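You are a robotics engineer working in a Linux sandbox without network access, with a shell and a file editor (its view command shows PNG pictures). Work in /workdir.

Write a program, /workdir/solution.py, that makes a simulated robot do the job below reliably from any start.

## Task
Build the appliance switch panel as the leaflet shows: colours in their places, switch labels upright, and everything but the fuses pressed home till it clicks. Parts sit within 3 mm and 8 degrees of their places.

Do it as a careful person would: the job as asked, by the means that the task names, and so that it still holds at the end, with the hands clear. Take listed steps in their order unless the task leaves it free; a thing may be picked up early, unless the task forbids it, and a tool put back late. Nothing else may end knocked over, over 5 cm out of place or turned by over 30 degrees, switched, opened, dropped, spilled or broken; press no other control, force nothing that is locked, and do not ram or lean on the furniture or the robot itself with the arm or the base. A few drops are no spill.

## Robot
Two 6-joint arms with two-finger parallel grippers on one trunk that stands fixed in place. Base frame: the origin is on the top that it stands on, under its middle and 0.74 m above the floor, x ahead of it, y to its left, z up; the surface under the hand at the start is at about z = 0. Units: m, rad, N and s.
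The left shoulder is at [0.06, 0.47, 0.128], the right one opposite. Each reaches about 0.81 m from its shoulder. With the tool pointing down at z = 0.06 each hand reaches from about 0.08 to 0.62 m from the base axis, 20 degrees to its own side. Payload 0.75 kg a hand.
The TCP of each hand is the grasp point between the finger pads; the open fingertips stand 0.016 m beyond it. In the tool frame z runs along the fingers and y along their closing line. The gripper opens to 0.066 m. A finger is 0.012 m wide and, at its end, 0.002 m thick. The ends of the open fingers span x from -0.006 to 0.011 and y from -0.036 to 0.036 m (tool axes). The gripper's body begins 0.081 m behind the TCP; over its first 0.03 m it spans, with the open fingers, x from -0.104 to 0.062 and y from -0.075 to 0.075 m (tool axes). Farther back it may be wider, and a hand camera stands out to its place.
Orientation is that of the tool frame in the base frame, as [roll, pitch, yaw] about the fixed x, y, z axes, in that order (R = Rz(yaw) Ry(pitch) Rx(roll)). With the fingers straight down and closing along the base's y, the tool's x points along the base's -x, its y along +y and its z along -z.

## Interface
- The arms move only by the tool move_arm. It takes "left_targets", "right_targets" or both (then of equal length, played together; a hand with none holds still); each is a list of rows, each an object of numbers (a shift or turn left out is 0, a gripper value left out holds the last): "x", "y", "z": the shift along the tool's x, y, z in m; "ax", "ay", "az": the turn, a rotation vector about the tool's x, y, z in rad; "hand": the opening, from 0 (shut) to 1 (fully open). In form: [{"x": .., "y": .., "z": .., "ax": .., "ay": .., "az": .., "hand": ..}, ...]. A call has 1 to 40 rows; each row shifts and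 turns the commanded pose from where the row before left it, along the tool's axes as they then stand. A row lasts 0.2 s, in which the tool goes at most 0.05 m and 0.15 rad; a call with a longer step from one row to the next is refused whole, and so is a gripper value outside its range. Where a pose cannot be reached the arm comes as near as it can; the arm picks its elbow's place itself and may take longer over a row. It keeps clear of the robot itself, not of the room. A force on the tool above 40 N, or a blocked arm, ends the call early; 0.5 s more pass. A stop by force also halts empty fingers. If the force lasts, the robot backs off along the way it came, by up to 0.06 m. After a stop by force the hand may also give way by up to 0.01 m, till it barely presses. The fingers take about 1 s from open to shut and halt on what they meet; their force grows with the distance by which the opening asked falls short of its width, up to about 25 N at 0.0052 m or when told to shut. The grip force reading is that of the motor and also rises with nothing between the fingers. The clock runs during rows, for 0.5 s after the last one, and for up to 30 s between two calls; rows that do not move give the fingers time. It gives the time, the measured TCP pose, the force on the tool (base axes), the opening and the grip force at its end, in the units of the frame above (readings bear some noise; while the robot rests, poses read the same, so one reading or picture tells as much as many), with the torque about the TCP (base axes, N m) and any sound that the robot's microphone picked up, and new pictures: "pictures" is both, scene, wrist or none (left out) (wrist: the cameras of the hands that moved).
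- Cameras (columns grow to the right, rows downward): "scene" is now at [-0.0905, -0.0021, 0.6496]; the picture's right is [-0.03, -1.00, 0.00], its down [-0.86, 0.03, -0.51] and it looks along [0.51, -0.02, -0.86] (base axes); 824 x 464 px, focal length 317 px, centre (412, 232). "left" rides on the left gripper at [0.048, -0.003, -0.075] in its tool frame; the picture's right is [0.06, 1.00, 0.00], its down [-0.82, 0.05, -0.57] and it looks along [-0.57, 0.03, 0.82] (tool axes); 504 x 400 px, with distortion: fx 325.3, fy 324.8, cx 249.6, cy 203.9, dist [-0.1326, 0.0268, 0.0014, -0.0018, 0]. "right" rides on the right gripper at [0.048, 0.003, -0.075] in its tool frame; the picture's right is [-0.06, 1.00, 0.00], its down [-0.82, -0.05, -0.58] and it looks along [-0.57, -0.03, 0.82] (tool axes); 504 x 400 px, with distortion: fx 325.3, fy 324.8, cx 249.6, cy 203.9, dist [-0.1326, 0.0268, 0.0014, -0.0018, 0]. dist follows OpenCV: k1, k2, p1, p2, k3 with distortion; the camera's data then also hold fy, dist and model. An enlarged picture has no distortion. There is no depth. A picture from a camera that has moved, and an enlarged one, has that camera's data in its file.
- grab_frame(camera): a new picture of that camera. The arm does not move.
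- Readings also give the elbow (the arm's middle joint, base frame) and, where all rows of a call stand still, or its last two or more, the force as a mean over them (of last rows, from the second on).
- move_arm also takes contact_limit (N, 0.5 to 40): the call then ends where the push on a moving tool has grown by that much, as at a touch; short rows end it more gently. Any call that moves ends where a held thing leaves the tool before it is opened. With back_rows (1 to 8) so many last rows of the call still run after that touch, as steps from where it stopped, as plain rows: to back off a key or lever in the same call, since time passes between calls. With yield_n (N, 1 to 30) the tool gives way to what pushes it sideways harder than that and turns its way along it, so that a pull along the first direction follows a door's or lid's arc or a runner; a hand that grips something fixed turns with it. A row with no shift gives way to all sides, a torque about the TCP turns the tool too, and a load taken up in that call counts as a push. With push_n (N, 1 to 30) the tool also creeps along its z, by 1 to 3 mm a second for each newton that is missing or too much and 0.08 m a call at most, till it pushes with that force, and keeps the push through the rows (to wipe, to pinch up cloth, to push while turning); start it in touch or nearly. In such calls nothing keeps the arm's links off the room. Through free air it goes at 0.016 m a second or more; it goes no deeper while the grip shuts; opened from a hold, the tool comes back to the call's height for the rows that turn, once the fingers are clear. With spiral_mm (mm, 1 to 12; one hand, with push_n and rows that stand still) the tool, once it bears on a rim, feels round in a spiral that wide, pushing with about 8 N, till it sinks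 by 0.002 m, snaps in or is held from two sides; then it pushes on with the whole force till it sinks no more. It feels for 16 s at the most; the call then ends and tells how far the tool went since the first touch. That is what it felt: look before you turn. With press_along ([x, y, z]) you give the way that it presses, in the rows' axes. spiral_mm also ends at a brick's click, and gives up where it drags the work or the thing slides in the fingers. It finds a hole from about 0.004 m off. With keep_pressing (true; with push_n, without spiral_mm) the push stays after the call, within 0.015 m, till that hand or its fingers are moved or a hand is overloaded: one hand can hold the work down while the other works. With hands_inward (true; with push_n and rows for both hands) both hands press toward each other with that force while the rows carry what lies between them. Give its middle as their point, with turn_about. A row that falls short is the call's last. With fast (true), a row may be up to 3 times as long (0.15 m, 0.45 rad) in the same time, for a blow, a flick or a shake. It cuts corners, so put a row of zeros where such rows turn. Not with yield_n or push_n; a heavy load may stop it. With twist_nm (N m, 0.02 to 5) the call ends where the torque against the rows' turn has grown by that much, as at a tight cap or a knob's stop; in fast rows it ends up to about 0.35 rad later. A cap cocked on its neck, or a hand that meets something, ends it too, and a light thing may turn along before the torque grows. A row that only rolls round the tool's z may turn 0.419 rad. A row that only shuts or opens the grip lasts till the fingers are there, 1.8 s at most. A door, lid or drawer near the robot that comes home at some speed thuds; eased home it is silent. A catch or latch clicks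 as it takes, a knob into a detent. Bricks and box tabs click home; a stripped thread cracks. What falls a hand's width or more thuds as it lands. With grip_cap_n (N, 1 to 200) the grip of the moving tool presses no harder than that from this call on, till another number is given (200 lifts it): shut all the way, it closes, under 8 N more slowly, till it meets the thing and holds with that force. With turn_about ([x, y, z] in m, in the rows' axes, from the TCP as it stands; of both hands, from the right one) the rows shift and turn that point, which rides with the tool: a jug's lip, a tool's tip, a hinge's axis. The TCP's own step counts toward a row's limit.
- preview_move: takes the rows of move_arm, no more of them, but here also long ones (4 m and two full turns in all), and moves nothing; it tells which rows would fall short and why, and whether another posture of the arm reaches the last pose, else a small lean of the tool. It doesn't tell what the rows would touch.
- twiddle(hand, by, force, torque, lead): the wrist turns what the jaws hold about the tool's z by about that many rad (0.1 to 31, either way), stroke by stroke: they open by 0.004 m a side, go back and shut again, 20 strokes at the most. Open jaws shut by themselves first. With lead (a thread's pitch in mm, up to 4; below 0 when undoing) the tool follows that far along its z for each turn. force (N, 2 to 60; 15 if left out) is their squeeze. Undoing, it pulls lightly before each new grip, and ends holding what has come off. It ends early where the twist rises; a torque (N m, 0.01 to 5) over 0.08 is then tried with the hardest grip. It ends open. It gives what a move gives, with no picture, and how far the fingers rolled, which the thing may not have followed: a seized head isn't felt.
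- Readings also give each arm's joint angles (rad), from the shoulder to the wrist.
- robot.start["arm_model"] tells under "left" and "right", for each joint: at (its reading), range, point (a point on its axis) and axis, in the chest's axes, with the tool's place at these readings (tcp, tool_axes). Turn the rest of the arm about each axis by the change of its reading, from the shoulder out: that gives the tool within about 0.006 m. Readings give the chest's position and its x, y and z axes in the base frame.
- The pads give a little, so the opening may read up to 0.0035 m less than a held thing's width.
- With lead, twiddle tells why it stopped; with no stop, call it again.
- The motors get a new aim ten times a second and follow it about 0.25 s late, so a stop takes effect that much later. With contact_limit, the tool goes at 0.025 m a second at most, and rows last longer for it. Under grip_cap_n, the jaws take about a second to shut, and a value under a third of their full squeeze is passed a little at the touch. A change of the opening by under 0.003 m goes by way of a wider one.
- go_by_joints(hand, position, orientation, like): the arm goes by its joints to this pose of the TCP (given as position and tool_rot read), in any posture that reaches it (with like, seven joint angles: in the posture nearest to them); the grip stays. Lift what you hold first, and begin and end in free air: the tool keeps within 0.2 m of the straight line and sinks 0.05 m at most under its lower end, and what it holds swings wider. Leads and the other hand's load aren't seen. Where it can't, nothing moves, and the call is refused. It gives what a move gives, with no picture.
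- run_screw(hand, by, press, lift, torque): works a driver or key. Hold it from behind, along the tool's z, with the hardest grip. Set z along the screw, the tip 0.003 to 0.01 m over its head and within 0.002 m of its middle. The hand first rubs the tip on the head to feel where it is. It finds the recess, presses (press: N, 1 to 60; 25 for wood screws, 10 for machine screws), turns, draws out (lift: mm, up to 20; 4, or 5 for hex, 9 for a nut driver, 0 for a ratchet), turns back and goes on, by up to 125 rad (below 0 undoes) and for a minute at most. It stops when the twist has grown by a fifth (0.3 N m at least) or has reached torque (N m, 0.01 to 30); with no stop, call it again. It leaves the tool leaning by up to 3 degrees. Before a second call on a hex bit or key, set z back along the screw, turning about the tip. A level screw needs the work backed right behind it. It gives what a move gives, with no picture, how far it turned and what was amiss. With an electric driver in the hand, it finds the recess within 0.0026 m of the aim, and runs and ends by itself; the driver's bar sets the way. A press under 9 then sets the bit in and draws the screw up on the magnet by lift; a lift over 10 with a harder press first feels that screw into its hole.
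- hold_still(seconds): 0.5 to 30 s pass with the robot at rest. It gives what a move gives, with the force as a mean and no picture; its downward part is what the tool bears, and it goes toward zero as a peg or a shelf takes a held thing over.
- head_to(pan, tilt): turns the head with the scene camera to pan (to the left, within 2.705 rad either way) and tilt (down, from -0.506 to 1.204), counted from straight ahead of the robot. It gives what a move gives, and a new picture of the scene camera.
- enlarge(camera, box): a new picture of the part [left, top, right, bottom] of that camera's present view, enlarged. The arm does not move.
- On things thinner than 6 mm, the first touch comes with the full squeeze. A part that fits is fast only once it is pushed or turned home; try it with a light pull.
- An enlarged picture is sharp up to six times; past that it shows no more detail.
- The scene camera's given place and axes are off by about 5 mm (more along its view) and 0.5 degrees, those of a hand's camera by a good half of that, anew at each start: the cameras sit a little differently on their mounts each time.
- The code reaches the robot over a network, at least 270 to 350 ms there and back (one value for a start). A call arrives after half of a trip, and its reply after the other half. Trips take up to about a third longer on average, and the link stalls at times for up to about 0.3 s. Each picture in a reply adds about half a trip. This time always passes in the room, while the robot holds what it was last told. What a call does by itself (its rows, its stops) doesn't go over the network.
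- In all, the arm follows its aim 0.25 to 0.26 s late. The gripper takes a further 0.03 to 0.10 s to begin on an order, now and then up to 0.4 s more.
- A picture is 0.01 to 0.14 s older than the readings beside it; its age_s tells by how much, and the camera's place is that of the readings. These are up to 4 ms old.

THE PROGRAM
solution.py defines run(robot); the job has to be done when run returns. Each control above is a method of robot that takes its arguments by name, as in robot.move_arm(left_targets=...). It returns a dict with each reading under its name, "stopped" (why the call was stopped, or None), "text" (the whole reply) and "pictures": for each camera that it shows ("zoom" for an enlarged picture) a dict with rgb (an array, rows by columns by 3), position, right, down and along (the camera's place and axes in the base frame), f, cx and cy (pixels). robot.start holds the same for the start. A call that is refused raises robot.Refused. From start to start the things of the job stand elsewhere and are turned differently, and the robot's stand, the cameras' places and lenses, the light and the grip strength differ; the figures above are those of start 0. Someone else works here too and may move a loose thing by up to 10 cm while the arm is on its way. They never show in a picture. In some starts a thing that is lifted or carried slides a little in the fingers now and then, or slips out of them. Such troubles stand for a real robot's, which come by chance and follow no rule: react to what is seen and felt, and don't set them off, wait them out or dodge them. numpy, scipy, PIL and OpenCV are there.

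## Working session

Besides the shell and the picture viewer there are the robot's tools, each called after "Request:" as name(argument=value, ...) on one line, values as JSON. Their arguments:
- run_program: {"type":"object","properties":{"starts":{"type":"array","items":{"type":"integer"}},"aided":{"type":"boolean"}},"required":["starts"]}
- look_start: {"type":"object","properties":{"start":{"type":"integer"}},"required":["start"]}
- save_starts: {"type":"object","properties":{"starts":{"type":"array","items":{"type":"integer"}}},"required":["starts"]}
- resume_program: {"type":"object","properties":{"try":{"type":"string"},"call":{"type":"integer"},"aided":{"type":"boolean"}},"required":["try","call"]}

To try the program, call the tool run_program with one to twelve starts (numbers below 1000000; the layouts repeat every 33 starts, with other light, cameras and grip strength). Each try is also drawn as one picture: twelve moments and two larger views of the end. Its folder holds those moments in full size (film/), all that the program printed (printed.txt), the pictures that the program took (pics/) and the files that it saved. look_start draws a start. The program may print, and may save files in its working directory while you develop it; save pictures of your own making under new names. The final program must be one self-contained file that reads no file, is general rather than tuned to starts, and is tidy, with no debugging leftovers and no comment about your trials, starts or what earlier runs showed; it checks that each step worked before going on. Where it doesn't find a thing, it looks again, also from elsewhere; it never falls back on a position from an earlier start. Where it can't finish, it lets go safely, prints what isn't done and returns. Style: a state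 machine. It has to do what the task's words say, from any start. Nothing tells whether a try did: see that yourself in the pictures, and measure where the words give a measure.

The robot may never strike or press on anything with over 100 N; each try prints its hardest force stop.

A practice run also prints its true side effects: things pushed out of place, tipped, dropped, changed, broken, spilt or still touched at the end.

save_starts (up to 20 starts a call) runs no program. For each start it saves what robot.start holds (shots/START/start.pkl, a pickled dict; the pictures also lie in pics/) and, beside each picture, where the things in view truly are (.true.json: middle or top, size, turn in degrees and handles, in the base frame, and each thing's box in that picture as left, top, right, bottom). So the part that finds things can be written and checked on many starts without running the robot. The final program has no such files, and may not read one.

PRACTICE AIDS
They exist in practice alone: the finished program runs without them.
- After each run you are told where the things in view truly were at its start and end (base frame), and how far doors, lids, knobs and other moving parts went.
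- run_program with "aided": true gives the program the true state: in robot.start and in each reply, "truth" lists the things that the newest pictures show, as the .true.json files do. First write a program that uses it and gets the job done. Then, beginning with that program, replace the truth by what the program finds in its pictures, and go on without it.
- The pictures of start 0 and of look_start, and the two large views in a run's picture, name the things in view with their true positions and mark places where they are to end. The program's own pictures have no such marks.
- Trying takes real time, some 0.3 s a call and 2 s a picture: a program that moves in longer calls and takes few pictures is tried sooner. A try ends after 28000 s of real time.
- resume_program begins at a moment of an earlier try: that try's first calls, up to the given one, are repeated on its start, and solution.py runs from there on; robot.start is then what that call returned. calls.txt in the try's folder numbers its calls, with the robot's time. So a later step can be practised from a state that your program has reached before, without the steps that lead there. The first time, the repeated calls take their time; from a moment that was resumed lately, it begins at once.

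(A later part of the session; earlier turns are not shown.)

```bash
cd /workdir && cat src/j_job.py
```

```text
# ---------------------------------------------------------------- the job

MOST_TRIES = 12
MOST_ENTRIES = 4
MOST_PRESSES = 3
MOST_MENDS = 14
MOST_TROUBLES = 6
PROUD = 1.3 * MM


def slot_miss(kind, slot, frame):
    """How far a part's worst corner lies beside its place in the slot, and how far above it its ends lie."""
    local = inverse(slot) @ frame
    ends = np.outer((-0.45, 0.45), (EY if kind.long else EX) * kind.size) * bool(kind.period)
    off = carry(local, ends) - ends
    return np.linalg.norm(off[:, :2], axis=1).max(), off[:, 2].max()


def untried(centre, rims):
    """The place nearest to the centre that is clear of those where a part has met a rim."""
    grid = centre + np.array(list(product(np.arange(-2, 2.1, 0.2), repeat=2))) * MM
    near = np.linalg.norm(grid[:, None] - np.array(rims), axis=2) < 0.55 * MM
    return grid[np.argmin(np.linalg.norm(grid - centre, axis=1) + near.sum(1) * MM)]


def gripped(tool, frame, grip):
    """A part's frame in the tool's once the fingers have shut on it and squared it up between them."""
    held, planned = inverse(tool) @ frame, inverse(grip.tool)
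    miss = gap(planned, held)
    return nudged(planned, miss * (1, 0, 1, 0, 1, 0))


class Job:
    """The state machine: each state is a method that returns the next state."""

    def __init__(self, robot):
        self.station = Station(robot)
        self.link, self.planner = self.station.link, Planner(self.station)
        self.stages, self.built, self.tries = leaflet_stages(), [], Counter()
        self.searched = 0
        self.move = self.held = self.panel = self.slot = None
        self.entries = self.presses = self.snaps = self.pops = self.doubts = self.troubles = 0
        self.mends, self.jarred, self.origin, self.sure = Counter(), set(), (0, 0), False

    def run(self):
        state = self.calibrate
        while state:
            try:
                state = state()
            except Exception as error:
                print("Trouble in the state %s: %r" % (state.__name__, error))
                self.troubles += 1
                state = self.recover if self.troubles < MOST_TROUBLES else self.finish if state != self.finish else None

    def pending(self):
        return [step for stage in self.stages for step in stage if step not in self.built]

    def wanted(self):
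        return Counter((step.kind, step.colour) for step in self.pending())

    def missing(self):
        return self.wanted() - Counter((part.kind, part.colour) for part in self.station.parts)

    def home(self):
        return self.panel @ self.slot

    def snapped(self):
        """Whether a catch has taken since the part in hand came to its slot."""
        return self.link.heard["snap"] > self.snaps

    def due(self):
        """How many catches should hold in what is built so far."""
        return sum(step.kind is not FUSE for step in self.built) - self.doubts

    def clicked(self):
        """Whether the catch of the part in hand holds, and all the others too."""
        return self.link.catches() > self.due()

    # finding out what to do

    def calibrate(self):
        station = self.station
        for arm in station.arms:
            station.park(arm)
        if not any(station.find_housing(tilt) for tilt in (1.05, 0.95, 1.15)):
            print("The housing is nowhere to be seen.")
            return self.finish
        station.find_fixtures()
        for arm in station.arms:
            if not (station.calibrate(arm) or station.calibrate(arm)):
                print("The %s hand's camera shows too little to work by." % arm.side)
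                return self.finish
        station.find_fixtures()
        return self.survey

    def survey(self):
        if not self.pending():
            return self.finish
        self.station.survey(self.wanted())
        return self.search if self.missing() and not self.searched else self.plan

    def search(self):
        """Looks with the hands' cameras where the scene camera can't see, and failing that everywhere."""
        station = self.station
        x, y, _ = station.housing()[:3, 3]
        spots = [(x + 0.11, y + 0.05), (x + 0.11, y - 0.05)]
        if self.searched:
            spots += list(product(np.arange(0.08, 0.7, 0.14), np.arange(-0.6, 0.55, 0.16)))
        self.searched += 1
        for spot in np.column_stack([spots, np.zeros(len(spots))]):
            way = self.planner.lookout(spot) if self.missing() else None
            if way:
                view = station.travel(*way, hand=OPEN, still=1, picture=True)
                station.hand_survey(way[0], view, spot, self.wanted())
        return self.plan

    def candidates(self, step):
        return [part for part in self.station.parts if part.kind is step.kind and part.colour in (step.colour, None)]

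    def plan(self):
        """Picks the next move; with none to be had, it first doubts what was found and then what was ruled out."""
        station = self.station
        stage = next(steps for steps in ([step for step in stage if step not in self.built] for stage in self.stages) if steps)
        for step in sorted((step for step in stage if self.tries[step] < MOST_TRIES), key=lambda step: self.tries[step]):
            moves = [move for move in (self.planner.plan(part, step) for part in self.candidates(step)) if move]
            if moves:
                self.tries[step] += 1
                self.move = min(moves, key=lambda move: move.cost + 5 * (move.part.colour is None))
                return self.approach
        if self.searched < 2:
            for part in {part for step in stage for part in self.candidates(step)}:
                station.forget(part)
        else:
            station.ghosts, self.planner.refused = [], []
        return self.search if self.searched < 3 else self.finish

    # taking a part

    def approach(self):
        """Hovers over the part, twice, and sees where it really stands."""
        station, move = self.station, self.move
        arm, part = move.arm, move.part
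        top = carry(move.frame, part.kind.corners)[:, 2].max()
        over = top - carry(move.frame @ move.grip.tool, TIP)[2]
        if not arm.can_follow(station.route(arm, move.frame @ move.grip.tool)):
            self.planner.refuse(arm, move.frame @ move.grip.tool)
            return self.plan
        for rise, reach in ((over + 30 * MM, 18 * MM), (over + 7 * MM, 4 * MM)):
            tool = move.frame @ move.grip.tool
            goal, options = raised(arm, tool, tool[2, 3] + rise), dict(hand=move.opening, still=1, picture=True)
            view = station.travel(arm, goal, **options) if reach > 5 * MM else arm.go(goal, 0.015, **options)
            others = [(other.kind.shape, other.frame) for other in station.parts if other is not part]
            finder = station.finder(view, [arm.jaws(), *others])
            seen = max((finder.fit(kind, part.colour, [move.frame], reach, 3 * MM, 0.7 * DEG) for kind in part.kind.alike()),
                       key=lambda fit: fit.score + 0.03 * (fit.kind is part.kind))
            if seen.score < GOOD - 0.1 or arm.short:
                self.planner.refuse(arm, tool, 2.0)
                if reach > 5 * MM:
                    station.forget(part)
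                return self.withdraw
            moved, move.frame = norm(seen.middle() - carry(move.frame, part.kind.centre)), seen.frame
            if moved > 8 * MM or seen.colour not in (part.colour, None) or seen.kind is not part.kind:
                part.kind, part.frame, part.colour = seen.kind, seen.frame, seen.colour or part.colour
                return self.plan
        return self.grasp

    def grasp(self):
        move = self.move
        arm, tool = move.arm, move.frame @ move.grip.tool
        arm.go(shifted(tool, EZ * 0.5 * MM), 0.008, free=False)
        for count in range(5):
            miss = carry(tool, TIP) - arm.tip()
            worst = max(norm(miss[:2]), abs(miss[2]))
            if worst < (1.4 + 0.4 * count) * MM or worst > 7 * MM or arm.short or count == 4:
                break
            arm.creep(arm.tip(), miss * (1, 1, abs(miss[2]) > 1.4 * MM), free=False)
        if worst > 3.2 * MM or arm.short:
            self.planner.refuse(arm, tool, 3.0)
            return self.withdraw
        arm.settle()
        held = gripped(arm.tool(), move.frame, move.grip)
        arm.send([], hand=0, still=1)
        if not -3.5 * MM < arm.opening() - move.grip.width < 2 * MM:
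            self.planner.refuse(arm, tool, 1.0)
            return self.withdraw
        self.held, self.entries = held, 0
        view = arm.go(raised(arm, arm.tool(), tool[2, 3] + 25 * MM), 0.01, still=1, picture=True)
        if not self.see_held(view, fresh=True):
            return self.withdraw
        return self.bring if move.step else self.set_down

    def see_held(self, view, fresh=False):
        """Tells whether the part is still in the fingers; its pose there changes only where the view clearly asks for it."""
        arm, shape = self.move.arm, self.move.part.kind.shape
        if arm.opening() < 4 * MM:
            return False
        tool = arm.tool()
        guess, axes = tool @ self.held, tool[:3, :3]
        blockers = [(*arm.jaws(), 0.8 * MM), (self.station.panel, self.station.housing(), -0.5 * MM)]
        firm = (np.array([0.8, 0.8, 0.8]) * MM, np.array([0.7, 1.0, 1.0]) * DEG) if fresh else (0.2 * MM, 0.2 * DEG)
        best = refine([view], shape, guess, belief(*firm, axes), None, blockers, (5, 3, 2, 1.5) if fresh else (2, 1.5))
        if fresh and best.share > 0.5:
            self.held = inverse(tool) @ best.frame
        pivots = [tool @ pose(TIP * 0.8, turn(EY * angle * DEG)) @ pose(-TIP * 0.8) @ self.held for angle in range(-30, 31, 5)]
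        for enough, play, swing, reach, starts, depths in ((0.9, 2, 3, 10, None, (0,)),
                                                           (0.7, 8, 20, 40, pivots, (-4 * MM, 0, 4 * MM, 8 * MM))):
            if best.share < enough:
                trust = belief(np.array([play, 1, play]) * MM, np.array([1, swing, 1.5]) * DEG, axes)
                fit = search([view], shape, guess, trust, reach, blockers, depths=depths, starts=starts, keep=len(depths))
                if fit.share > max(best.share + 0.1, 0.55):
                    best, self.held = fit, inverse(tool) @ fit.frame
        self.sure = best.share > 0.5
        return True

    def withdraw(self):
        """Opens the hand where it is and takes it straight up."""
        arm = self.move.arm
        if arm.opening() < self.move.grip.width + 5 * MM:
            arm.send([], hand=min(self.move.grip.width + 8 * MM, OPEN), still=1)
        arm.go(raised(arm, arm.tool(), arm.tool()[2, 3] + 40 * MM), 0.012, free=False)
        self.searched = 0
        return self.audit

    def put_aside(self):
        """Gives up this grip: finds a spot on the bench from which to take the part anew."""
        move = self.move
        self.planner.refuse(move.arm, move.goal @ move.grip.tool, 2.0)
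        move.goal, move.step = self.planner.aside(move, self.held), None
        if move.goal is None:
            move.goal = move.frame
        return self.set_down

    def set_down(self):
        """Stands the part on the bench, for another grip or the other hand."""
        station, move = self.station, self.move
        arm, kind = move.arm, move.part.kind
        for count, rise in enumerate((25 * MM, 10 * MM)):
            tool = shifted(move.goal, EZ * rise) @ inverse(self.held)
            if not self.can_take(tool):
                tool = pose(shifted(move.goal, EZ * rise)[:3, 3] - (move.goal @ move.grip.tool)[:3, :3] @ self.held[:3, 3],
                            (move.goal @ move.grip.tool)[:3, :3])
            options = dict(still=1, picture=True)
            view = arm.go(tool, 0.008, **options) if count else station.travel(arm, tool, 0.03, kind.berth, **options)
            if not self.see_held(view):
                return self.withdraw
        for _ in range(10):
            points = carry(arm.tool() @ self.held, kind.corners)
            height = points[:, 2].mean() - carry(move.goal, kind.corners)[:, 2].mean()
            before = arm.tip()[2]
            arm.creep(arm.tip(), -EZ * np.clip(height + 1.5 * MM, 2 * MM, 5 * MM), free=False, still=2)
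            sunk = before - arm.tip()[2]
            if arm.short or arm.support() > 9 or height - sunk < -1 * MM or height < 2 * MM and sunk < 0.7 * MM:
                break
        move.part.frame = shifted(move.goal, ((arm.tool() @ self.held)[:3, 3] - move.goal[:3, 3]) * (1, 1, 0))
        return self.withdraw

    def can_take(self, tool):
        """Whether the arm can hold the part at this tool frame without touching anything."""
        arm = self.move.arm
        fingers, body = hand_room(tool, arm.opening(), self.station.obstacles(self.move.part))
        return joints_for(arm, tool) is not None and fingers[0] > 0 and body[0] > 4 * MM

    # putting it in

    def see_slot(self, view, frame):
        """Sees the panel past the part, which is at this frame."""
        panel = self.station.see_panel(self.move.arm, view, [(self.move.part.kind.shape, frame)])
        self.panel = self.station.housing() if panel is None else panel

    def measure(self, view):
        """Sees the held part and the panel; tells whether the part is still in the fingers."""
        if not self.see_held(view):
            return False
        self.see_slot(view, self.move.arm.tool() @ self.held)
        return True

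    def over_slot(self, rise):
        """The tool frame that holds the part this far above home."""
        return shifted(self.home(), EZ * rise) @ inverse(self.held)

    def offset(self):
        """The step from home to where the readings put the held part."""
        return gap(self.home(), self.move.arm.tool() @ self.held)

    def bring(self):
        station, move = self.station, self.move
        self.panel = station.housing()
        self.slot = inverse(self.panel) @ shifted(move.goal, -EZ * OVER_HOME)
        kind = move.part.kind
        for _ in range(2):
            if not self.can_take(self.over_slot(kind.loose)):
                break
            view = station.travel(move.arm, self.over_slot(kind.entry + 22 * MM), 0.03, kind.berth, still=1, picture=True)
            if not self.measure(view):
                return self.withdraw
            if self.sure and norm(self.offset()[:2]) < 25 * MM:
                return self.align
        return self.put_aside

    def align(self):
        """Holds the part square over its slot, till a look shows that it has stayed put in the fingers."""
        arm, kind = self.move.arm, self.move.part.kind
        arm.rebase()
        for rise in (10, 8, 7):
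            if not self.sure or not self.can_take(self.over_slot(kind.loose)):
                break
            if not self.measure(arm.go(self.over_slot(kind.entry + rise * MM), 0.006, still=1, picture=True)):
                return self.withdraw
            off = self.offset()
            if norm(off[:2]) < 4 * MM and norm(off[3:5]) < 1.3 * DEG and self.sure and not arm.short:
                self.snaps = self.link.heard["snap"]
                return self.insert
        return self.put_aside

    def insert(self):
        """Lowers the part in short steps with a light push.

        Where it hangs on a rim it is rubbed round; a tender part is lifted off instead, and tried a little to the side."""
        arm, kind = self.move.arm, self.move.part.kind
        stalls, rims, centre, target = 0, [], np.zeros(2), np.zeros(2)
        for _ in range(70):
            off, point = self.offset(), (arm.tool() @ self.held)[:3, 3]
            inside = off[2] < kind.mouth - 3 * MM
            if off[2] < kind.loose or stalls > (1 if inside else 5) or len(rims) > 11 or arm.short or self.clicked():
                break
            if rims and off[2] < rims[-1][2] - 2 * MM:
                rims, centre = [], target
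            if kind.tender and not inside and (arm.support() > 4.5 or stalls > 2):
                stalls, rims = 0, rims + [off[:3]]
                target = untried(centre, [rim[:2] for rim in rims])
                arm.creep(point, np.r_[target - off[:2], 2 * MM], free=False, still=1)
                continue
            stride = 2.0 if kind.tender and off[2] < kind.entry + 5 * MM else 4.0
            drop = max(stride * MM, (0.6 * stride + 0.5 * stalls) * arm.give(point))
            drop = min(drop, off[2] - kind.loose + (0.6 * stride + 0.7 * stalls) * MM)
            back = (np.r_[target, np.zeros(4)] - off) * (not inside)
            rub = (0.5 + 0.5 * stalls) * MM if stalls and not kind.tender else 0.0
            arm.creep(point, np.r_[back[:2], -drop], back[5] * (kind.period > 0), rub,
                      free=off[2] - drop > kind.entry + 3 * MM, still=1)
            stalls = stalls + 1 if off[2] - self.offset()[2] < 0.3 * stride * MM else 0
        if not self.measure(arm.send([], still=1, picture=True)):
            return self.inspect
        beside, above = slot_miss(kind, self.home(), arm.tool() @ self.held)
        if beside < 3 * MM and above < kind.mouth - 1.5 * MM or self.clicked():
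            return self.release
        self.entries += 1
        arm.creep(arm.tip(), EZ * (kind.entry + 14 * MM - self.offset()[2]), free=False)
        return self.align if self.entries < MOST_ENTRIES else self.put_aside

    def covered(self, step):
        return any(other.kind in COVERS and other.x == step.x for other in self.built)

    def ledge(self):
        """Where the part in its slot is pressed, and with what opening; a yoke with parts in it, at its end."""
        arm, step = self.move.arm, self.move.step
        height, opening = np.array(step.kind.ledges[-1 if self.covered(step) else 0]) * MM
        end = math.copysign(66 * MM, arm.shoulder[1]) * (step.kind in YOKES and step in self.built)
        return carry(self.home(), EZ * height) + end * self.panel[:3, 1], opening

    def release(self):
        """Lets go of the part in its fit, and brings the fingertips over its ledge."""
        arm, kind = self.move.arm, self.move.part.kind
        (spot, opening), self.presses = self.ledge(), 0
        if opening > self.move.grip.width:
            arm.send([], hand=opening, still=1)
            return self.press
        arm.send([], hand=self.move.grip.width + 6 * MM, still=1)
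        if kind in (FUSE, CAP):
            return self.inspect
        tool = arm.tool()
        ledge = press_frame(spot, tool[:3, :3])
        arm.go(shifted(tool, EZ * (ledge[2, 3] + 13 * MM - tool[2, 3])), 0.006, free=False)
        arm.go(shifted(ledge, EZ * 11 * MM), 0.01, hand=opening, still=4)
        return self.press

    def hover(self):
        """Brings the fingertips from above to just over the ledge; a cap tips easily, so it is met as upright as may be."""
        move, kind = self.move, self.move.step.kind
        way = self.planner.upright(*self.ledge()) if kind is CAP else None
        if way:
            move.arm, rot = way
            lookout = press_frame(self.ledge()[0] + EZ * 23 * MM, rot)
            self.see_slot(self.station.travel(move.arm, lookout, hand=OPEN, still=1, picture=True), self.home())
        arm, (spot, opening) = move.arm, self.ledge()
        ledge, top = press_frame(spot, arm.tool()[:3, :3]), carry(self.home(), EZ * kind.size[2])[2]
        straddles = kind in (SWITCH, BARREL)
        arm.go(shifted(ledge, EZ * (top + 12 * MM - spot[2])), 0.008, hand=opening + 6 * MM * straddles, still=4)
        if straddles:
            arm.go(shifted(ledge, EZ * min(7 * MM, top - spot[2] - 1 * MM)), 0.006, free=False)
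            arm.send([], hand=opening, still=1)
        return self.press

    def touch_down(self, spot, done):
        """Lowers the fingertips till they rest on the spot; a part that hangs higher is rubbed into its fit."""
        arm, rubs = self.move.arm, 0
        for _ in range(24):
            height, force = arm.tip()[2] - spot[2], arm.support()
            touching = force > (4.5 if height > 0.6 * MM else 2.5)
            if done() or touching and (height < 3 * MM or rubs == 4):
                break
            if touching:
                rubs += 1
                arm.creep(arm.tip(), -EZ * 1 * MM, 0.0, (0.5 + 0.5 * rubs) * MM, free=False, still=2)
            else:
                arm.send([arm.wound(-EZ * (2 if height > 2 * MM else 1))], still=2)

    def push_home(self, spot, catches, most, rate):
        """Bears down on the spot, ever harder, till so many catches hold, the part drops home or the push is most newtons.

        A few newtons sideways free a catch, so the fingertips are kept from drifting. Returns the last push."""
        arm, link = self.move.arm, self.link
        push, sideways = 3.0, np.zeros(3)

        def done():
            return link.catches() >= catches or link.heard["pop"] > self.pops or arm.short or arm.tip()[2] < spot[2] - 4 * MM

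        self.touch_down(spot, done)
        joints, touch = arm.joints(), arm.tip()
        while push < most and not done():
            tip, held = arm.tip(), link.catches()
            push, sideways = push + rate, np.clip(sideways + np.clip((touch - tip) * (1, 1, 0) / MM, -1, 1), -2, 2)
            arm.send([arm.bearing(joints, sideways - push * EZ)], still=2)
            if link.catches() > held and tip[2] - arm.tip()[2] > 0.5 * MM:
                break
            if touch[2] - arm.tip()[2] > 1.5 * MM:
                joints, touch = arm.joints(), arm.tip()
        return push

    def press(self):
        """Presses the part home. Through a loose part, the push also closes the catches under it."""
        arm, step = self.move.arm, self.move.step
        spot, fresh = self.ledge()[0] + EZ * PROUD, step not in self.built
        most, rate, rest = (16, 0.8, 18) if step.kind is CAP else (9, 1.5, 0)
        arm.go(press_frame(spot + EZ * 3 * MM, arm.tool()[:3, :3]), 0.004, free=False, still=1)
        arm.relax(rest)
        self.pops = self.link.heard["pop"]
        push = self.push_home(spot, self.due() + fresh, 4 if step.kind is FUSE else most + 2 * self.presses, rate)
        if step.kind is CAP:
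            arm.spring_off()
        else:
            arm.send([arm.bearing(arm.joints(), -force * EZ) for force in np.arange(push, -3, -0.6 * rate)], still=2)
            arm.go(shifted(arm.tool(), EZ * 6 * MM), 0.003, free=False)
        if step.kind in (SWITCH, BARREL):
            arm.send([], hand=arm.opening() + 4 * MM)
        self.presses += 1
        if fresh:
            return self.inspect
        self.clear_off()
        return self.audit

    def clear_off(self):
        """Takes the hand up from the part in its slot and opens it; gives the view from there."""
        arm = self.move.arm
        top = carry(self.home(), EZ * self.move.step.kind.size[2])[2]
        arm.go(raised(arm, arm.tool(), arm.tool()[2, 3] + max(top + 14 * MM - arm.tip()[2], 10 * MM)), 0.008, free=False)
        arm.rebase()
        return arm.send([], hand=OPEN, picture=True)

    def inspect(self):
        """Looks whether the part is home."""
        station, arm, step = self.station, self.move.arm, self.move.step
        kind, view = step.kind, self.clear_off()
        self.see_slot(view, self.home())
        home = self.home()
        blockers = [(*arm.jaws(), 0.8 * MM), (station.panel, self.panel, -0.5 * MM)]
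        fit = search([view], kind.shape, home, belief((1 * MM, 1 * MM, 4 * MM), 2 * DEG), 10, blockers)
        beside, above = slot_miss(kind, home, fit.frame)
        there = fit.share > 0.5 and beside < 2.5 * MM and above < 2.5 * MM
        spent, took = self.presses >= MOST_PRESSES, self.clicked() or self.presses > 0 and self.snapped()
        if there and (kind is FUSE or took or spent) or took and spent:
            self.built.append(step)
            station.parts.remove(self.move.part)
            station.panel, self.searched = panel_shape(self.built), min(self.searched, 1)
            return self.audit
        return self.hover if not spent and (fit.share > 0.5 or took or kind is CAP and not self.presses) else self.withdraw

    # making good what has come loose

    def remedies(self):
        """The ways to close a catch that has let go, the likelier the cheaper: cost, part, and whether to loosen it first.

        A catch takes only under a push on its own part, so a hidden one is reached through the loosened part over it."""
        x, y = self.origin
        capped = [step.place for step in self.built if step.kind is CAP]
        for step in self.built:
            other_row, at_end = 4 * (step.x != x), abs(step.y) > 30
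            near = 0 if step.place in self.jarred else 2 + other_row + abs(step.y - y) / 45
            if step.kind is CAP:
                yield min(near, 1.2 + other_row + 3 * at_end + 2 * (len(capped) < 4)), step, True
            elif step.kind in (SWITCH, BARREL) and step.place not in capped:
                yield near, step, False
                if self.covered(step):
                    yield 0.8 + other_row + 2 * at_end, step, True
            elif step.kind.long and (step.kind in COVERS or not self.covered(step)):
                yield min(near, 0.5 if step.kind in YOKES else 1.5) + other_row, step, False

    def audit(self):
        """Every pop must have been made good by a snap; else the parts that may be loose are gone over."""
        step = self.move.step
        if step:
            self.origin = self.origin if self.mends else step.place
            self.jarred = self.jarred | {step.place} if self.link.heard["pop"] > self.pops else self.jarred - {step.place}
        self.pops = self.link.heard["pop"]
        while self.link.catches() < self.due() and sum(self.mends.values()) < MOST_MENDS:
            _, step, loosen = min(self.remedies(), key=lambda way: way[0] + 1.1 * self.mends[way[1:]])
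            self.mends[step, loosen] += 1
            move = self.planner.revisit(step, self.built)
            if move:
                self.move, self.panel, self.presses = move, self.station.housing(), 0
                self.slot = inverse(self.panel) @ shifted(move.goal, -EZ * OVER_HOME)
                tool = move.goal @ move.grip.tool
                view = self.station.travel(move.arm, shifted(tool, EZ * (self.panel[2, 3] + 68 * MM - tool[2, 3])), 0.03,
                                           hand=move.opening, still=1, picture=True)
                self.see_slot(view, self.home())
                return self.loosen if loosen else self.hover
        self.doubts += self.due() - self.link.catches()
        self.mends, self.jarred = Counter(), set()
        return self.survey

    def loosen(self):
        """Grips a part of the panel and nudges it to and fro till its catch lets go, and that of a barrel under a cap."""
        arm, move, link = self.move.arm, self.move, self.link
        catches, force = (link.catches() - 2, 1.5) if move.step.kind is CAP else (link.catches() - 1, 3.0)
        tool = shifted(self.home(), EZ * 2.5 * MM) @ move.grip.tool
        arm.go(shifted(tool, EZ * 14 * MM), 0.008, still=1)
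        arm.go(tool, 0.005, free=False)
        arm.settle()
        arm.send([], hand=0, still=2)
        across, rest = unit(tool[:3, 1] * (1, 1, 0)), arm.aim
        for way in (across, -across):
            for _ in range(6):
                if link.catches() > catches and not arm.short:
                    arm.send([arm.wound(way * force)], still=1)
            arm.send([rest], still=1)
        if move.step.kind is CAP:
            arm.creep(arm.tip(), EZ * 4.5 * MM, free=False, still=2)
        arm.send([], hand=move.opening, still=1)
        self.clear_off()
        return self.hover

    # ending

    def recover(self):
        """After a refused call: stands what is held on the bench, takes the hand up and starts afresh."""
        if self.move is None:
            return self.calibrate
        arm = self.move.arm
        holding = arm.read("grip_force") > 5 and abs(arm.opening() - self.move.grip.width) < 4 * MM
        return self.put_aside if holding and self.move.step and self.move.step not in self.built else self.withdraw

    def finish(self):
        for arm in self.station.arms:
            self.station.park(arm)
        for step in self.pending():
            print("Not done: the %s." % step)
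        if self.doubts > 0:
            print("Not done: %d of the catches didn't click home." % self.doubts)
        elif not self.pending():
            print("The panel is built.")


def run(robot):
    Job(robot).run()
```

```bash
cd /workdir && cat src/e_kinds.py && cat src/h_station.py
```

```text
# ---------------------------------------------------------------- the parts and the order of work

@dataclass(eq=False)
class Kind:
    """A kind of part and how it is handled. Lengths in mm; heights from the part's underside."""

    name: str
    shape: Shape
    period: float   # the turn about its axis after which it looks the same; 0 if it is round
    home: float     # the height of its underside over the deck when it is home
    way_in: tuple   # how far above home it first meets the panel, enters its fit and is let go
    hold: float     # the height at which the fingers take it
    floor: float    # the lowest that the fingertips may come beside it
    widths: tuple   # its widths there along x and y
    ledges: tuple   # the height at which it is pressed home and the opening for that; then the same under a cover
    tender: bool = False  # whether it goes in where a slight push sideways frees a catch

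    def __post_init__(self):
        self.entry, self.mouth, self.loose = np.array(self.way_in) * MM
        self.corners = np.vstack(self.shape.corners)
        self.size = np.ptp(self.corners, axis=0)
        self.centre = EZ * self.size[2] / 2
        self.long = self.size[1] > 0.1
        self.berth = 0.135 + norm(self.size[:2]) / 2 if self.long else 0.0

    def alike(self):
        """The kinds that it may be mistaken for, itself included."""
        return next((kinds for kinds in (YOKES, COVERS) if self in kinds), [self])

    def turns(self, step):
        """The yaws at which it looks different."""
        return np.arange(0, self.period - 1e-6, step) if self.period else np.zeros(1)

    def twins(self):
        """Turns about its axis that change nothing."""
        return [flat_pose(0, 0, 0, yaw) for yaw in np.arange(0, 2 * math.pi - 1e-6, self.period or 15 * DEG)]


YOKES = [Kind(name + " yoke", yoke_shape(name == "fuse"), 2 * math.pi, 0, (11, 11, 6), 4.5, 0, (46, None), ((8, 38),))
         for name in ("switch", "fuse")]
COVERS = [Kind(name + " cover", cover_shape(name == "fuse"), math.pi, 0.5, (17, 10.5, 6), 8, 3, (52, None), ((13, 43),))
          for name in ("switch", "fuse")]
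SWITCH = Kind("switch", switch_shape(), 2 * math.pi, -14, (22, 22, 14), 32, 27.3, (32.2, 22.1), ((24, 33.8), (35, 28.4)))
BARREL = Kind("barrel", barrel_shape(), 0, -14, (22, 22, 15), 32, 27.3, (21, None), ((24, 22.6), (36, 17.2)))
FUSE = Kind("fuse", fuse_shape(), 0, 1, (26, 26, 18), 31, 25, (10, None), ((38, 3),), True)
CAP = Kind("cap", cap_shape(), 0, 22, (19, 5.5, 3.8), 13, 7, (22, None), ((20, 13),), True)

CIRCUITS = ("orange", "blue", "green", "yellow")
RATINGS = ("brown", "black", "brown", "red")


@dataclass(eq=False)
class Step:
    """One part of the panel: its kind, its colour and its place on the deck in mm."""

    kind: Kind
    colour: str
    x: float
    y: float = 0.0

    def __post_init__(self):
        self.slot = pose(np.array([self.x, self.y, self.kind.home]) * MM)
        self.place = (self.x, self.y)

    def __str__(self):
        place = "" if self.kind.long else " for place %d" % (SLOTS.index(self.y) + 1)
        return "%s %s%s" % (self.colour, self.kind.name, place)


def leaflet_stages():
    """The leaflet's stages in their order; within a stage the order is free."""
    def row(kind, colours, x):
        return [Step(kind, colour, x, y) for colour, y in zip(colours, SLOTS)]

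    def pair(kinds, colour):
        return [Step(kind, colour, x) for kind, x in zip(kinds, (-ROW, ROW))]

    return [pair(YOKES, "grey"), row(SWITCH, CIRCUITS, -ROW), row(BARREL, CIRCUITS, ROW), pair(COVERS, "white"),
            row(FUSE, RATINGS, ROW), sorted(row(CAP, ["black"] * 4, ROW), key=lambda step: -abs(step.y))]


def panel_shape(steps):
    """The housing with these steps' parts in their places."""
    shape = housing_shape()
    for step in steps:
        shape.join(step.kind.shape, step.slot)
    return shape


@dataclass(eq=False)
class Part:
    """A loose part where it was last seen."""

    kind: Kind
    colour: str
    frame: np.ndarray
    score: float = 0.0

    def middle(self):
        return carry(self.frame, self.kind.centre)
# ---------------------------------------------------------------- looking and moving about

CLEAR = 0.155
ARM_NOISE = np.linalg.inv(belief(0.6 * MM, 0.15 * DEG))
LENS_NOISE = np.linalg.inv(belief(0.2 * MM, 0.15 * DEG))
JOINT_LOW = np.array([-2.9, -1.6, 0.56, -1.3, 0.25, -2.85])
JOINT_HIGH = np.array([2.9, 1.15, 2.9, 1.3, 2.05, 2.85])


def joints_for(arm, tool):
    """The joints for a tool frame, if they keep well within their ranges."""
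    joints = solve_joints(arm.shoulder, tool)
    return joints if joints is not None and ((joints > JOINT_LOW) & (joints < JOINT_HIGH)).all() else None


def viewpoint(arm, target, yaw, tilt, distance, angle=25 * DEG):
    """The tool frame that shows the target from that far, at this angle off the fingers' direction."""
    rot = tool_rot(yaw, tilt)
    return pose(target - rot @ (arm.mount[:3, 3] + distance * np.array([-math.sin(angle), 0, math.cos(angle)])), rot)


def raised(arm, tool, height):
    """The tool frame lifted to this height, and drawn toward the shoulder where the arm is too short for that."""
    out = shifted(tool, EZ * max(height - tool[2, 3], 0))
    inward = unit((arm.shoulder - tool[:3, 3]) * (1, 1, 0))
    while norm(out[:3, 3] - HAND * out[:3, 2] - arm.shoulder) > 0.597:
        out = shifted(out, 3 * MM * inward)
    return out


def ascent(arm, tool, berth):
    """The stops on the way up from a tool frame; higher up, the tool keeps this berth from the arm's own turret."""
    out = (tool[:3, 3] - arm.shoulder) * (1, 1, 0)
    if norm(out) < berth:
        low = raised(arm, tool, 0.062)
        wide = shifted(low, unit(out) * berth - out)
        return [tool, low, wide, raised(arm, wide, CLEAR)]
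    rise, top = raised(arm, tool, min(tool[2, 3] + 0.05, CLEAR)), raised(arm, tool, CLEAR)
    return [tool, rise, top] if norm((top - rise)[:2, 3]) > 5 * MM else [tool, top]


def pixel_reach(view, frame, trust):
    """How far in the picture a frame this well known may lie from where it is expected."""
    spread = np.linalg.inv(trust)[:3, :3]
    side = view.frame[:3, :2]
    return 3 * math.sqrt(np.trace(side.T @ spread @ side) / 2) * view.focal[0] / norm(frame[:3, 3] - view.eye)


def clearance(points, things, limit=30 * MM):
    """How far each point, in an array of any shape, lies from the table and the things."""
    flat = points.reshape(-1, 3)
    out = np.minimum(flat[:, 2] + 5 * MM, limit)
    for shape, frame in things:
        radius = np.linalg.norm(np.vstack(shape.corners), axis=1).max() + limit
        near = np.flatnonzero((np.abs(flat[:, 0] - frame[0, 3]) < radius) & (np.abs(flat[:, 1] - frame[1, 3]) < radius))
        out[near] = np.minimum(out[near], shape.distance(carry(inverse(frame), flat[near]), limit))
    return out.reshape(points.shape[:-1])


def hand_room(tools, opening, things, lifts=(0,)):
    """For each tool frame, lifted by each of the lifts, the least clearance of the fingers and of the body."""
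    tools = np.array(tools).reshape(-1, 4, 4)
    rooms = []
    for points in hand_points(opening):
        placed = points @ tools[:, :3, :3].transpose(0, 2, 1) + tools[:, None, :3, 3]
        rooms.append(np.min([clearance(placed + EZ * lift, things).min(1) for lift in lifts], axis=0))
    return rooms


def spot_shape(view, shape, starts, height):
    """Looks for a fixed thing that stands level at this height, near any of the starts."""
    tried = sorted((slide(view, shape, start, (), 24) for start in starts), key=lambda t: -t[0])
    fits = []
    for _, frame in tried[:6]:
        x, y, z = view.on_level(view.project(frame[:3, 3]), height)[0]
        fits.append(search([view], shape, flat_pose(x, y, z, heading(frame)), belief((0.02, 0.02, 0.003), (0.004, 0.01, 0.1)),
                           8, rolls=np.arange(-3, 4, 3) * DEG, keep=1))
    return max(fits, key=lambda fit: fit.share)


class Station:
    """Both arms, the cameras, the panel as far as it is built and what lies round it."""

    def __init__(self, robot):
        self.link = Link(robot)
        self.calibration = Calibration()
        self.arms = [Arm(self.link, self.calibration, side) for side in SIDES]
        self.panel = housing_shape()
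        self.fixtures, self.parts, self.clutter, self.ghosts = {}, [], [], []
        self.overview = None

    def housing(self):
        return self.calibration.housing()

    def fixed_things(self):
        return [(self.panel, self.housing()), *MAST, *self.arms[0].foot(), *self.arms[1].foot()]

    def obstacles(self, without=None):
        return (self.fixed_things() + list(self.fixtures.values()) + self.clutter
                + [(part.kind.shape, part.frame) for part in self.parts if part is not without])

    # moving

    def route(self, arm, goal, pace=0.04, berth=0.0):
        """Up, across and down to the goal."""
        stops = ascent(arm, arm.tool(), berth) + ascent(arm, goal, berth)[::-1]
        frames = []
        for start, end in zip(stops, stops[1:]):
            if norm(gap(start, end)) > 1 * MM:
                frames += arm.glide(start, end, pace, around=min(start[2, 3], end[2, 3]) > CLEAR - 1 * MM)
        return frames or [goal]

    def travel(self, arm, goal, pace=0.04, berth=0.0, **options):
        for other in self.arms:
            if other is not arm:
                self.park(other)
        arm.rebase()
        return arm.follow(self.route(arm, goal, pace, berth), **options)

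    def park(self, arm):
        yaw = math.copysign(35 * DEG, arm.shoulder[1])
        spot = pose(arm.shoulder + np.array([0.27 * math.cos(yaw), 0.27 * math.sin(yaw), 0.09]), tool_rot(yaw))
        for _ in range(3):
            arm.rebase()
            if norm(gap(arm.tool(), spot)[:3]) > 0.04:
                arm.follow(self.route(arm, spot, 0.05))

    # calibrating

    def scene_view(self, picture):
        return View(picture, self.calibration.scene(camera_frame(picture)))

    def zoom(self, box):
        return self.link.call("enlarge", camera="scene", box=[float(edge) for edge in box])["pictures"]["zoom"]

    def find_housing(self, tilt):
        """Finds the housing with the scene camera, and learns from it how that camera sits."""
        cal = self.calibration
        self.overview = self.link.call("head_to", pan=0.0, tilt=tilt)["pictures"]["scene"]
        view = self.scene_view(self.overview)
        starts = [flat_pose(x, y, DECK * MM, yaw * DEG) for x in (0.2, 0.28, 0.36, 0.44)
                  for y in np.arange(-0.24, 0.25, 0.08) for yaw in (-5, 0, 5)]
        rough = spot_shape(view, self.panel, starts, DECK * MM)
        if rough.share < 0.5:
            return False
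        cal.state[36:38] = rough.frame[:2, 3]
        middle = view.project(rough.frame[:3, 3])[0]
        picture = self.zoom(np.r_[middle - view.size / 7, middle + view.size / 7])
        view, given = self.scene_view(picture), camera_frame(picture)
        frame, slopes, trust = cal.expect(
            lambda state: view.frame @ inverse(cal.scene(given, state)) @ cal.housing(state), LENS_NOISE)
        fit = search([view], self.panel, rough.frame, trust, 16)
        if fit.share > 0.6:
            cal.learn(frame, slopes, fit, LENS_NOISE)
        return fit.share > 0.6

    def find_fixtures(self):
        """Finds the leaflet and the fuse rack, which the hands must keep clear of."""
        view, (x, y, _) = self.scene_view(self.overview), self.housing()[:3, 3]
        for name, shape, xs, ys, yaws in (
                ("leaflet", leaflet_shape(), (0.15, 0.25, 0.35, 0.45), np.arange(-0.3, 0.31, 0.1), (-6, -3, 0, 3, 6)),
                ("fuse rack", fuse_rack_shape(), (0.02, 0.1, 0.18), (-0.3, -0.23), (0,))):
            fit = spot_shape(view, shape, [flat_pose(x + a, y + b, 0, c * DEG) for a, b, c in product(xs, ys, yaws)], 0.0)
            if fit.share > 0.5:
                self.fixtures[name] = (shape, flat_pose(*fit.frame[:2, 3], 0, heading(fit.frame)))

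    def see_fingers(self, arm, view):
        """Learns from the fingertips in a view how the camera sits on the hand."""
        cal = self.calibration
        frame, slopes, trust = cal.expect(lambda state: view.frame @ inverse(cal.mount(arm, state)), LENS_NOISE)
        reach, shape = pixel_reach(view, frame, trust), finger_shape(arm.opening())
        fit = search([view], shape, frame, trust, max(reach, 6), depths=np.arange(-14, 15, 2) * MM if reach > 12 else (0,))
        if fit.share > 0.6:
            cal.learn(frame, slopes, fit, LENS_NOISE)
        return fit.share > 0.6

    def see_panel(self, arm, view, hiding=()):
        """Finds the panel in a hand's view and learns from it; returns its frame as the arm now reckons, or None."""
        cal, joints = self.calibration, arm.joints()
        frame, slopes, trust = cal.expect(lambda state: view.frame @ inverse(
            cal.tool(arm, joints, state) @ cal.mount(arm, state)) @ cal.housing(state), ARM_NOISE)
        reach = pixel_reach(view, frame, trust)
        blockers, wide = [(*thing, 1 * MM) for thing in (arm.jaws(), *hiding)], reach > 16
        fit = search([view], self.panel, frame, trust / 4, max(reach, 8), blockers, keep=3 if wide else 1,
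                     rolls=np.arange(-4, 5, 2) * DEG if wide else (0,), depths=(-12 * MM, 0, 12 * MM) if wide else (0,))
        if fit.share < 0.55:
            return None
        seen = inverse(view.frame) @ fit.frame
        cal.learn(frame, slopes, fit, ARM_NOISE)
        view.frame = arm.tool() @ cal.mount(arm)
        return view.frame @ seen

    def calibrate(self, arm):
        """Shows the hand's camera its fingers and the housing; tells whether it saw enough of both."""
        sign = -math.copysign(1, arm.shoulder[1])
        bare = pose(arm.shoulder + (0.27, 0, 0.02), tool_rot(0, -10 * DEG))
        fingers = sum(self.see_fingers(arm, self.travel(arm, bare, hand=opening, still=4, picture=True))
                      for opening in (0.055, 0.036, 0.016))
        panels = 0
        for yaw, tilt, distance in ((60, 10, 0.24), (90, 25, 0.19), (135, 10, 0.2), (90, -5, 0.2), (20, 5, 0.2),
                                    (-20, -5, 0.2), (60, 30, 0.2), (90, 10, 0.17)):
            goal = raised(arm, viewpoint(arm, self.housing()[:3, 3], sign * yaw * DEG, tilt * DEG, distance), 0.11)
            if hand_room(goal, OPEN, self.obstacles())[1][0] > 25 * MM:
                panels += self.see_panel(arm, self.travel(arm, goal, hand=OPEN, still=1, picture=True)) is not None
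        return fingers >= 2 and panels >= 3

    # surveying

    def bench_view(self):
        """The bench as the scene camera shows it, put together from enlarged pieces."""
        plain = self.scene_view(self.overview)
        width, height = plain.size
        rows = plain.project([(BENCH[1, 0], 0, 0.04), (BENCH[0, 0] + 0.02, 0, 0)])[:, 1]
        tall = min(max(np.ptp(rows) / 2, height / 3 + 1), height / 2)
        wide, zoom = tall * width / height, height / tall
        top = np.clip(rows.mean() - tall, 0, height - 2 * tall)
        whole = dict(self.overview, f=self.overview["f"] * zoom, cx=self.overview["cx"] * zoom,
                     cy=(self.overview["cy"] - top) * zoom, rgb=np.zeros((2 * height, round(width * zoom), 3), np.uint8))
        for upper, left in product((top, top + tall), np.linspace(0, width - wide, 3)):
            piece = self.zoom((left, upper, left + wide, upper + tall))
            scale = whole["f"] / piece["f"]
            place = [(scale, 0, whole["cx"] - 0.5 - scale * (piece["cx"] - 0.5)),
                     (0, scale, whole["cy"] - 0.5 - scale * (piece["cy"] - 0.5))]
            size = whole["rgb"].shape[1::-1]
            covered = cv2.warpAffine(np.ones((height, width), np.uint8), np.array(place), size, flags=cv2.INTER_NEAREST)
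            pasted = cv2.warpAffine(np.ascontiguousarray(piece["rgb"]), np.array(place), size, borderMode=cv2.BORDER_REPLICATE)
            whole["rgb"][covered > 0] = pasted[covered > 0]
        return self.scene_view(whole)

    def finder(self, view, hiding):
        finder = Finder(view, list(self.fixtures.values()), self.fixed_things() + hiding)
        for ghost in self.ghosts:
            finder.claim(ghost)
        return finder

    def forget(self, part):
        """Drops a part that isn't where it seemed to be, and passes over that spot for a while."""
        self.parts.remove(part)
        self.ghosts.append(part)

    def survey(self, wanted):
        """Looks over the bench with both arms out of the way."""
        for arm in self.arms:
            self.park(arm)
        finder = self.finder(self.bench_view(), self.arms[0].limbs() + self.arms[1].limbs())
        self.parts = finder.find(self.parts, wanted)
        racked = [part.middle() for part in self.parts if part.kind in YOKES and part.middle()[2] > RACK_TOP * MM]
        if racked and "yoke rack" not in self.fixtures:
            self.fixtures["yoke rack"] = (yoke_rack_shape(), flat_pose(*np.mean(racked, axis=0)[:2]))
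            finder.free &= ~finder.view.outline([self.fixtures["yoke rack"]], 3)
        self.clutter = finder.clutter()

    def hand_survey(self, arm, view, spot, wanted):
        """Looks over the bench round a spot with a hand's camera."""
        finder = self.finder(view, [arm.jaws()])
        far = [part for part in self.parts if norm(part.middle() - spot) > 0.1]
        finder.free &= view.outline([(block_shape(220, 0, 45), pose(spot))])
        for part in far:
            finder.claim(part)
        near = [part for part in self.parts if part not in far]
        self.parts = far + finder.find(near, wanted - Counter((part.kind, part.colour) for part in far))
```

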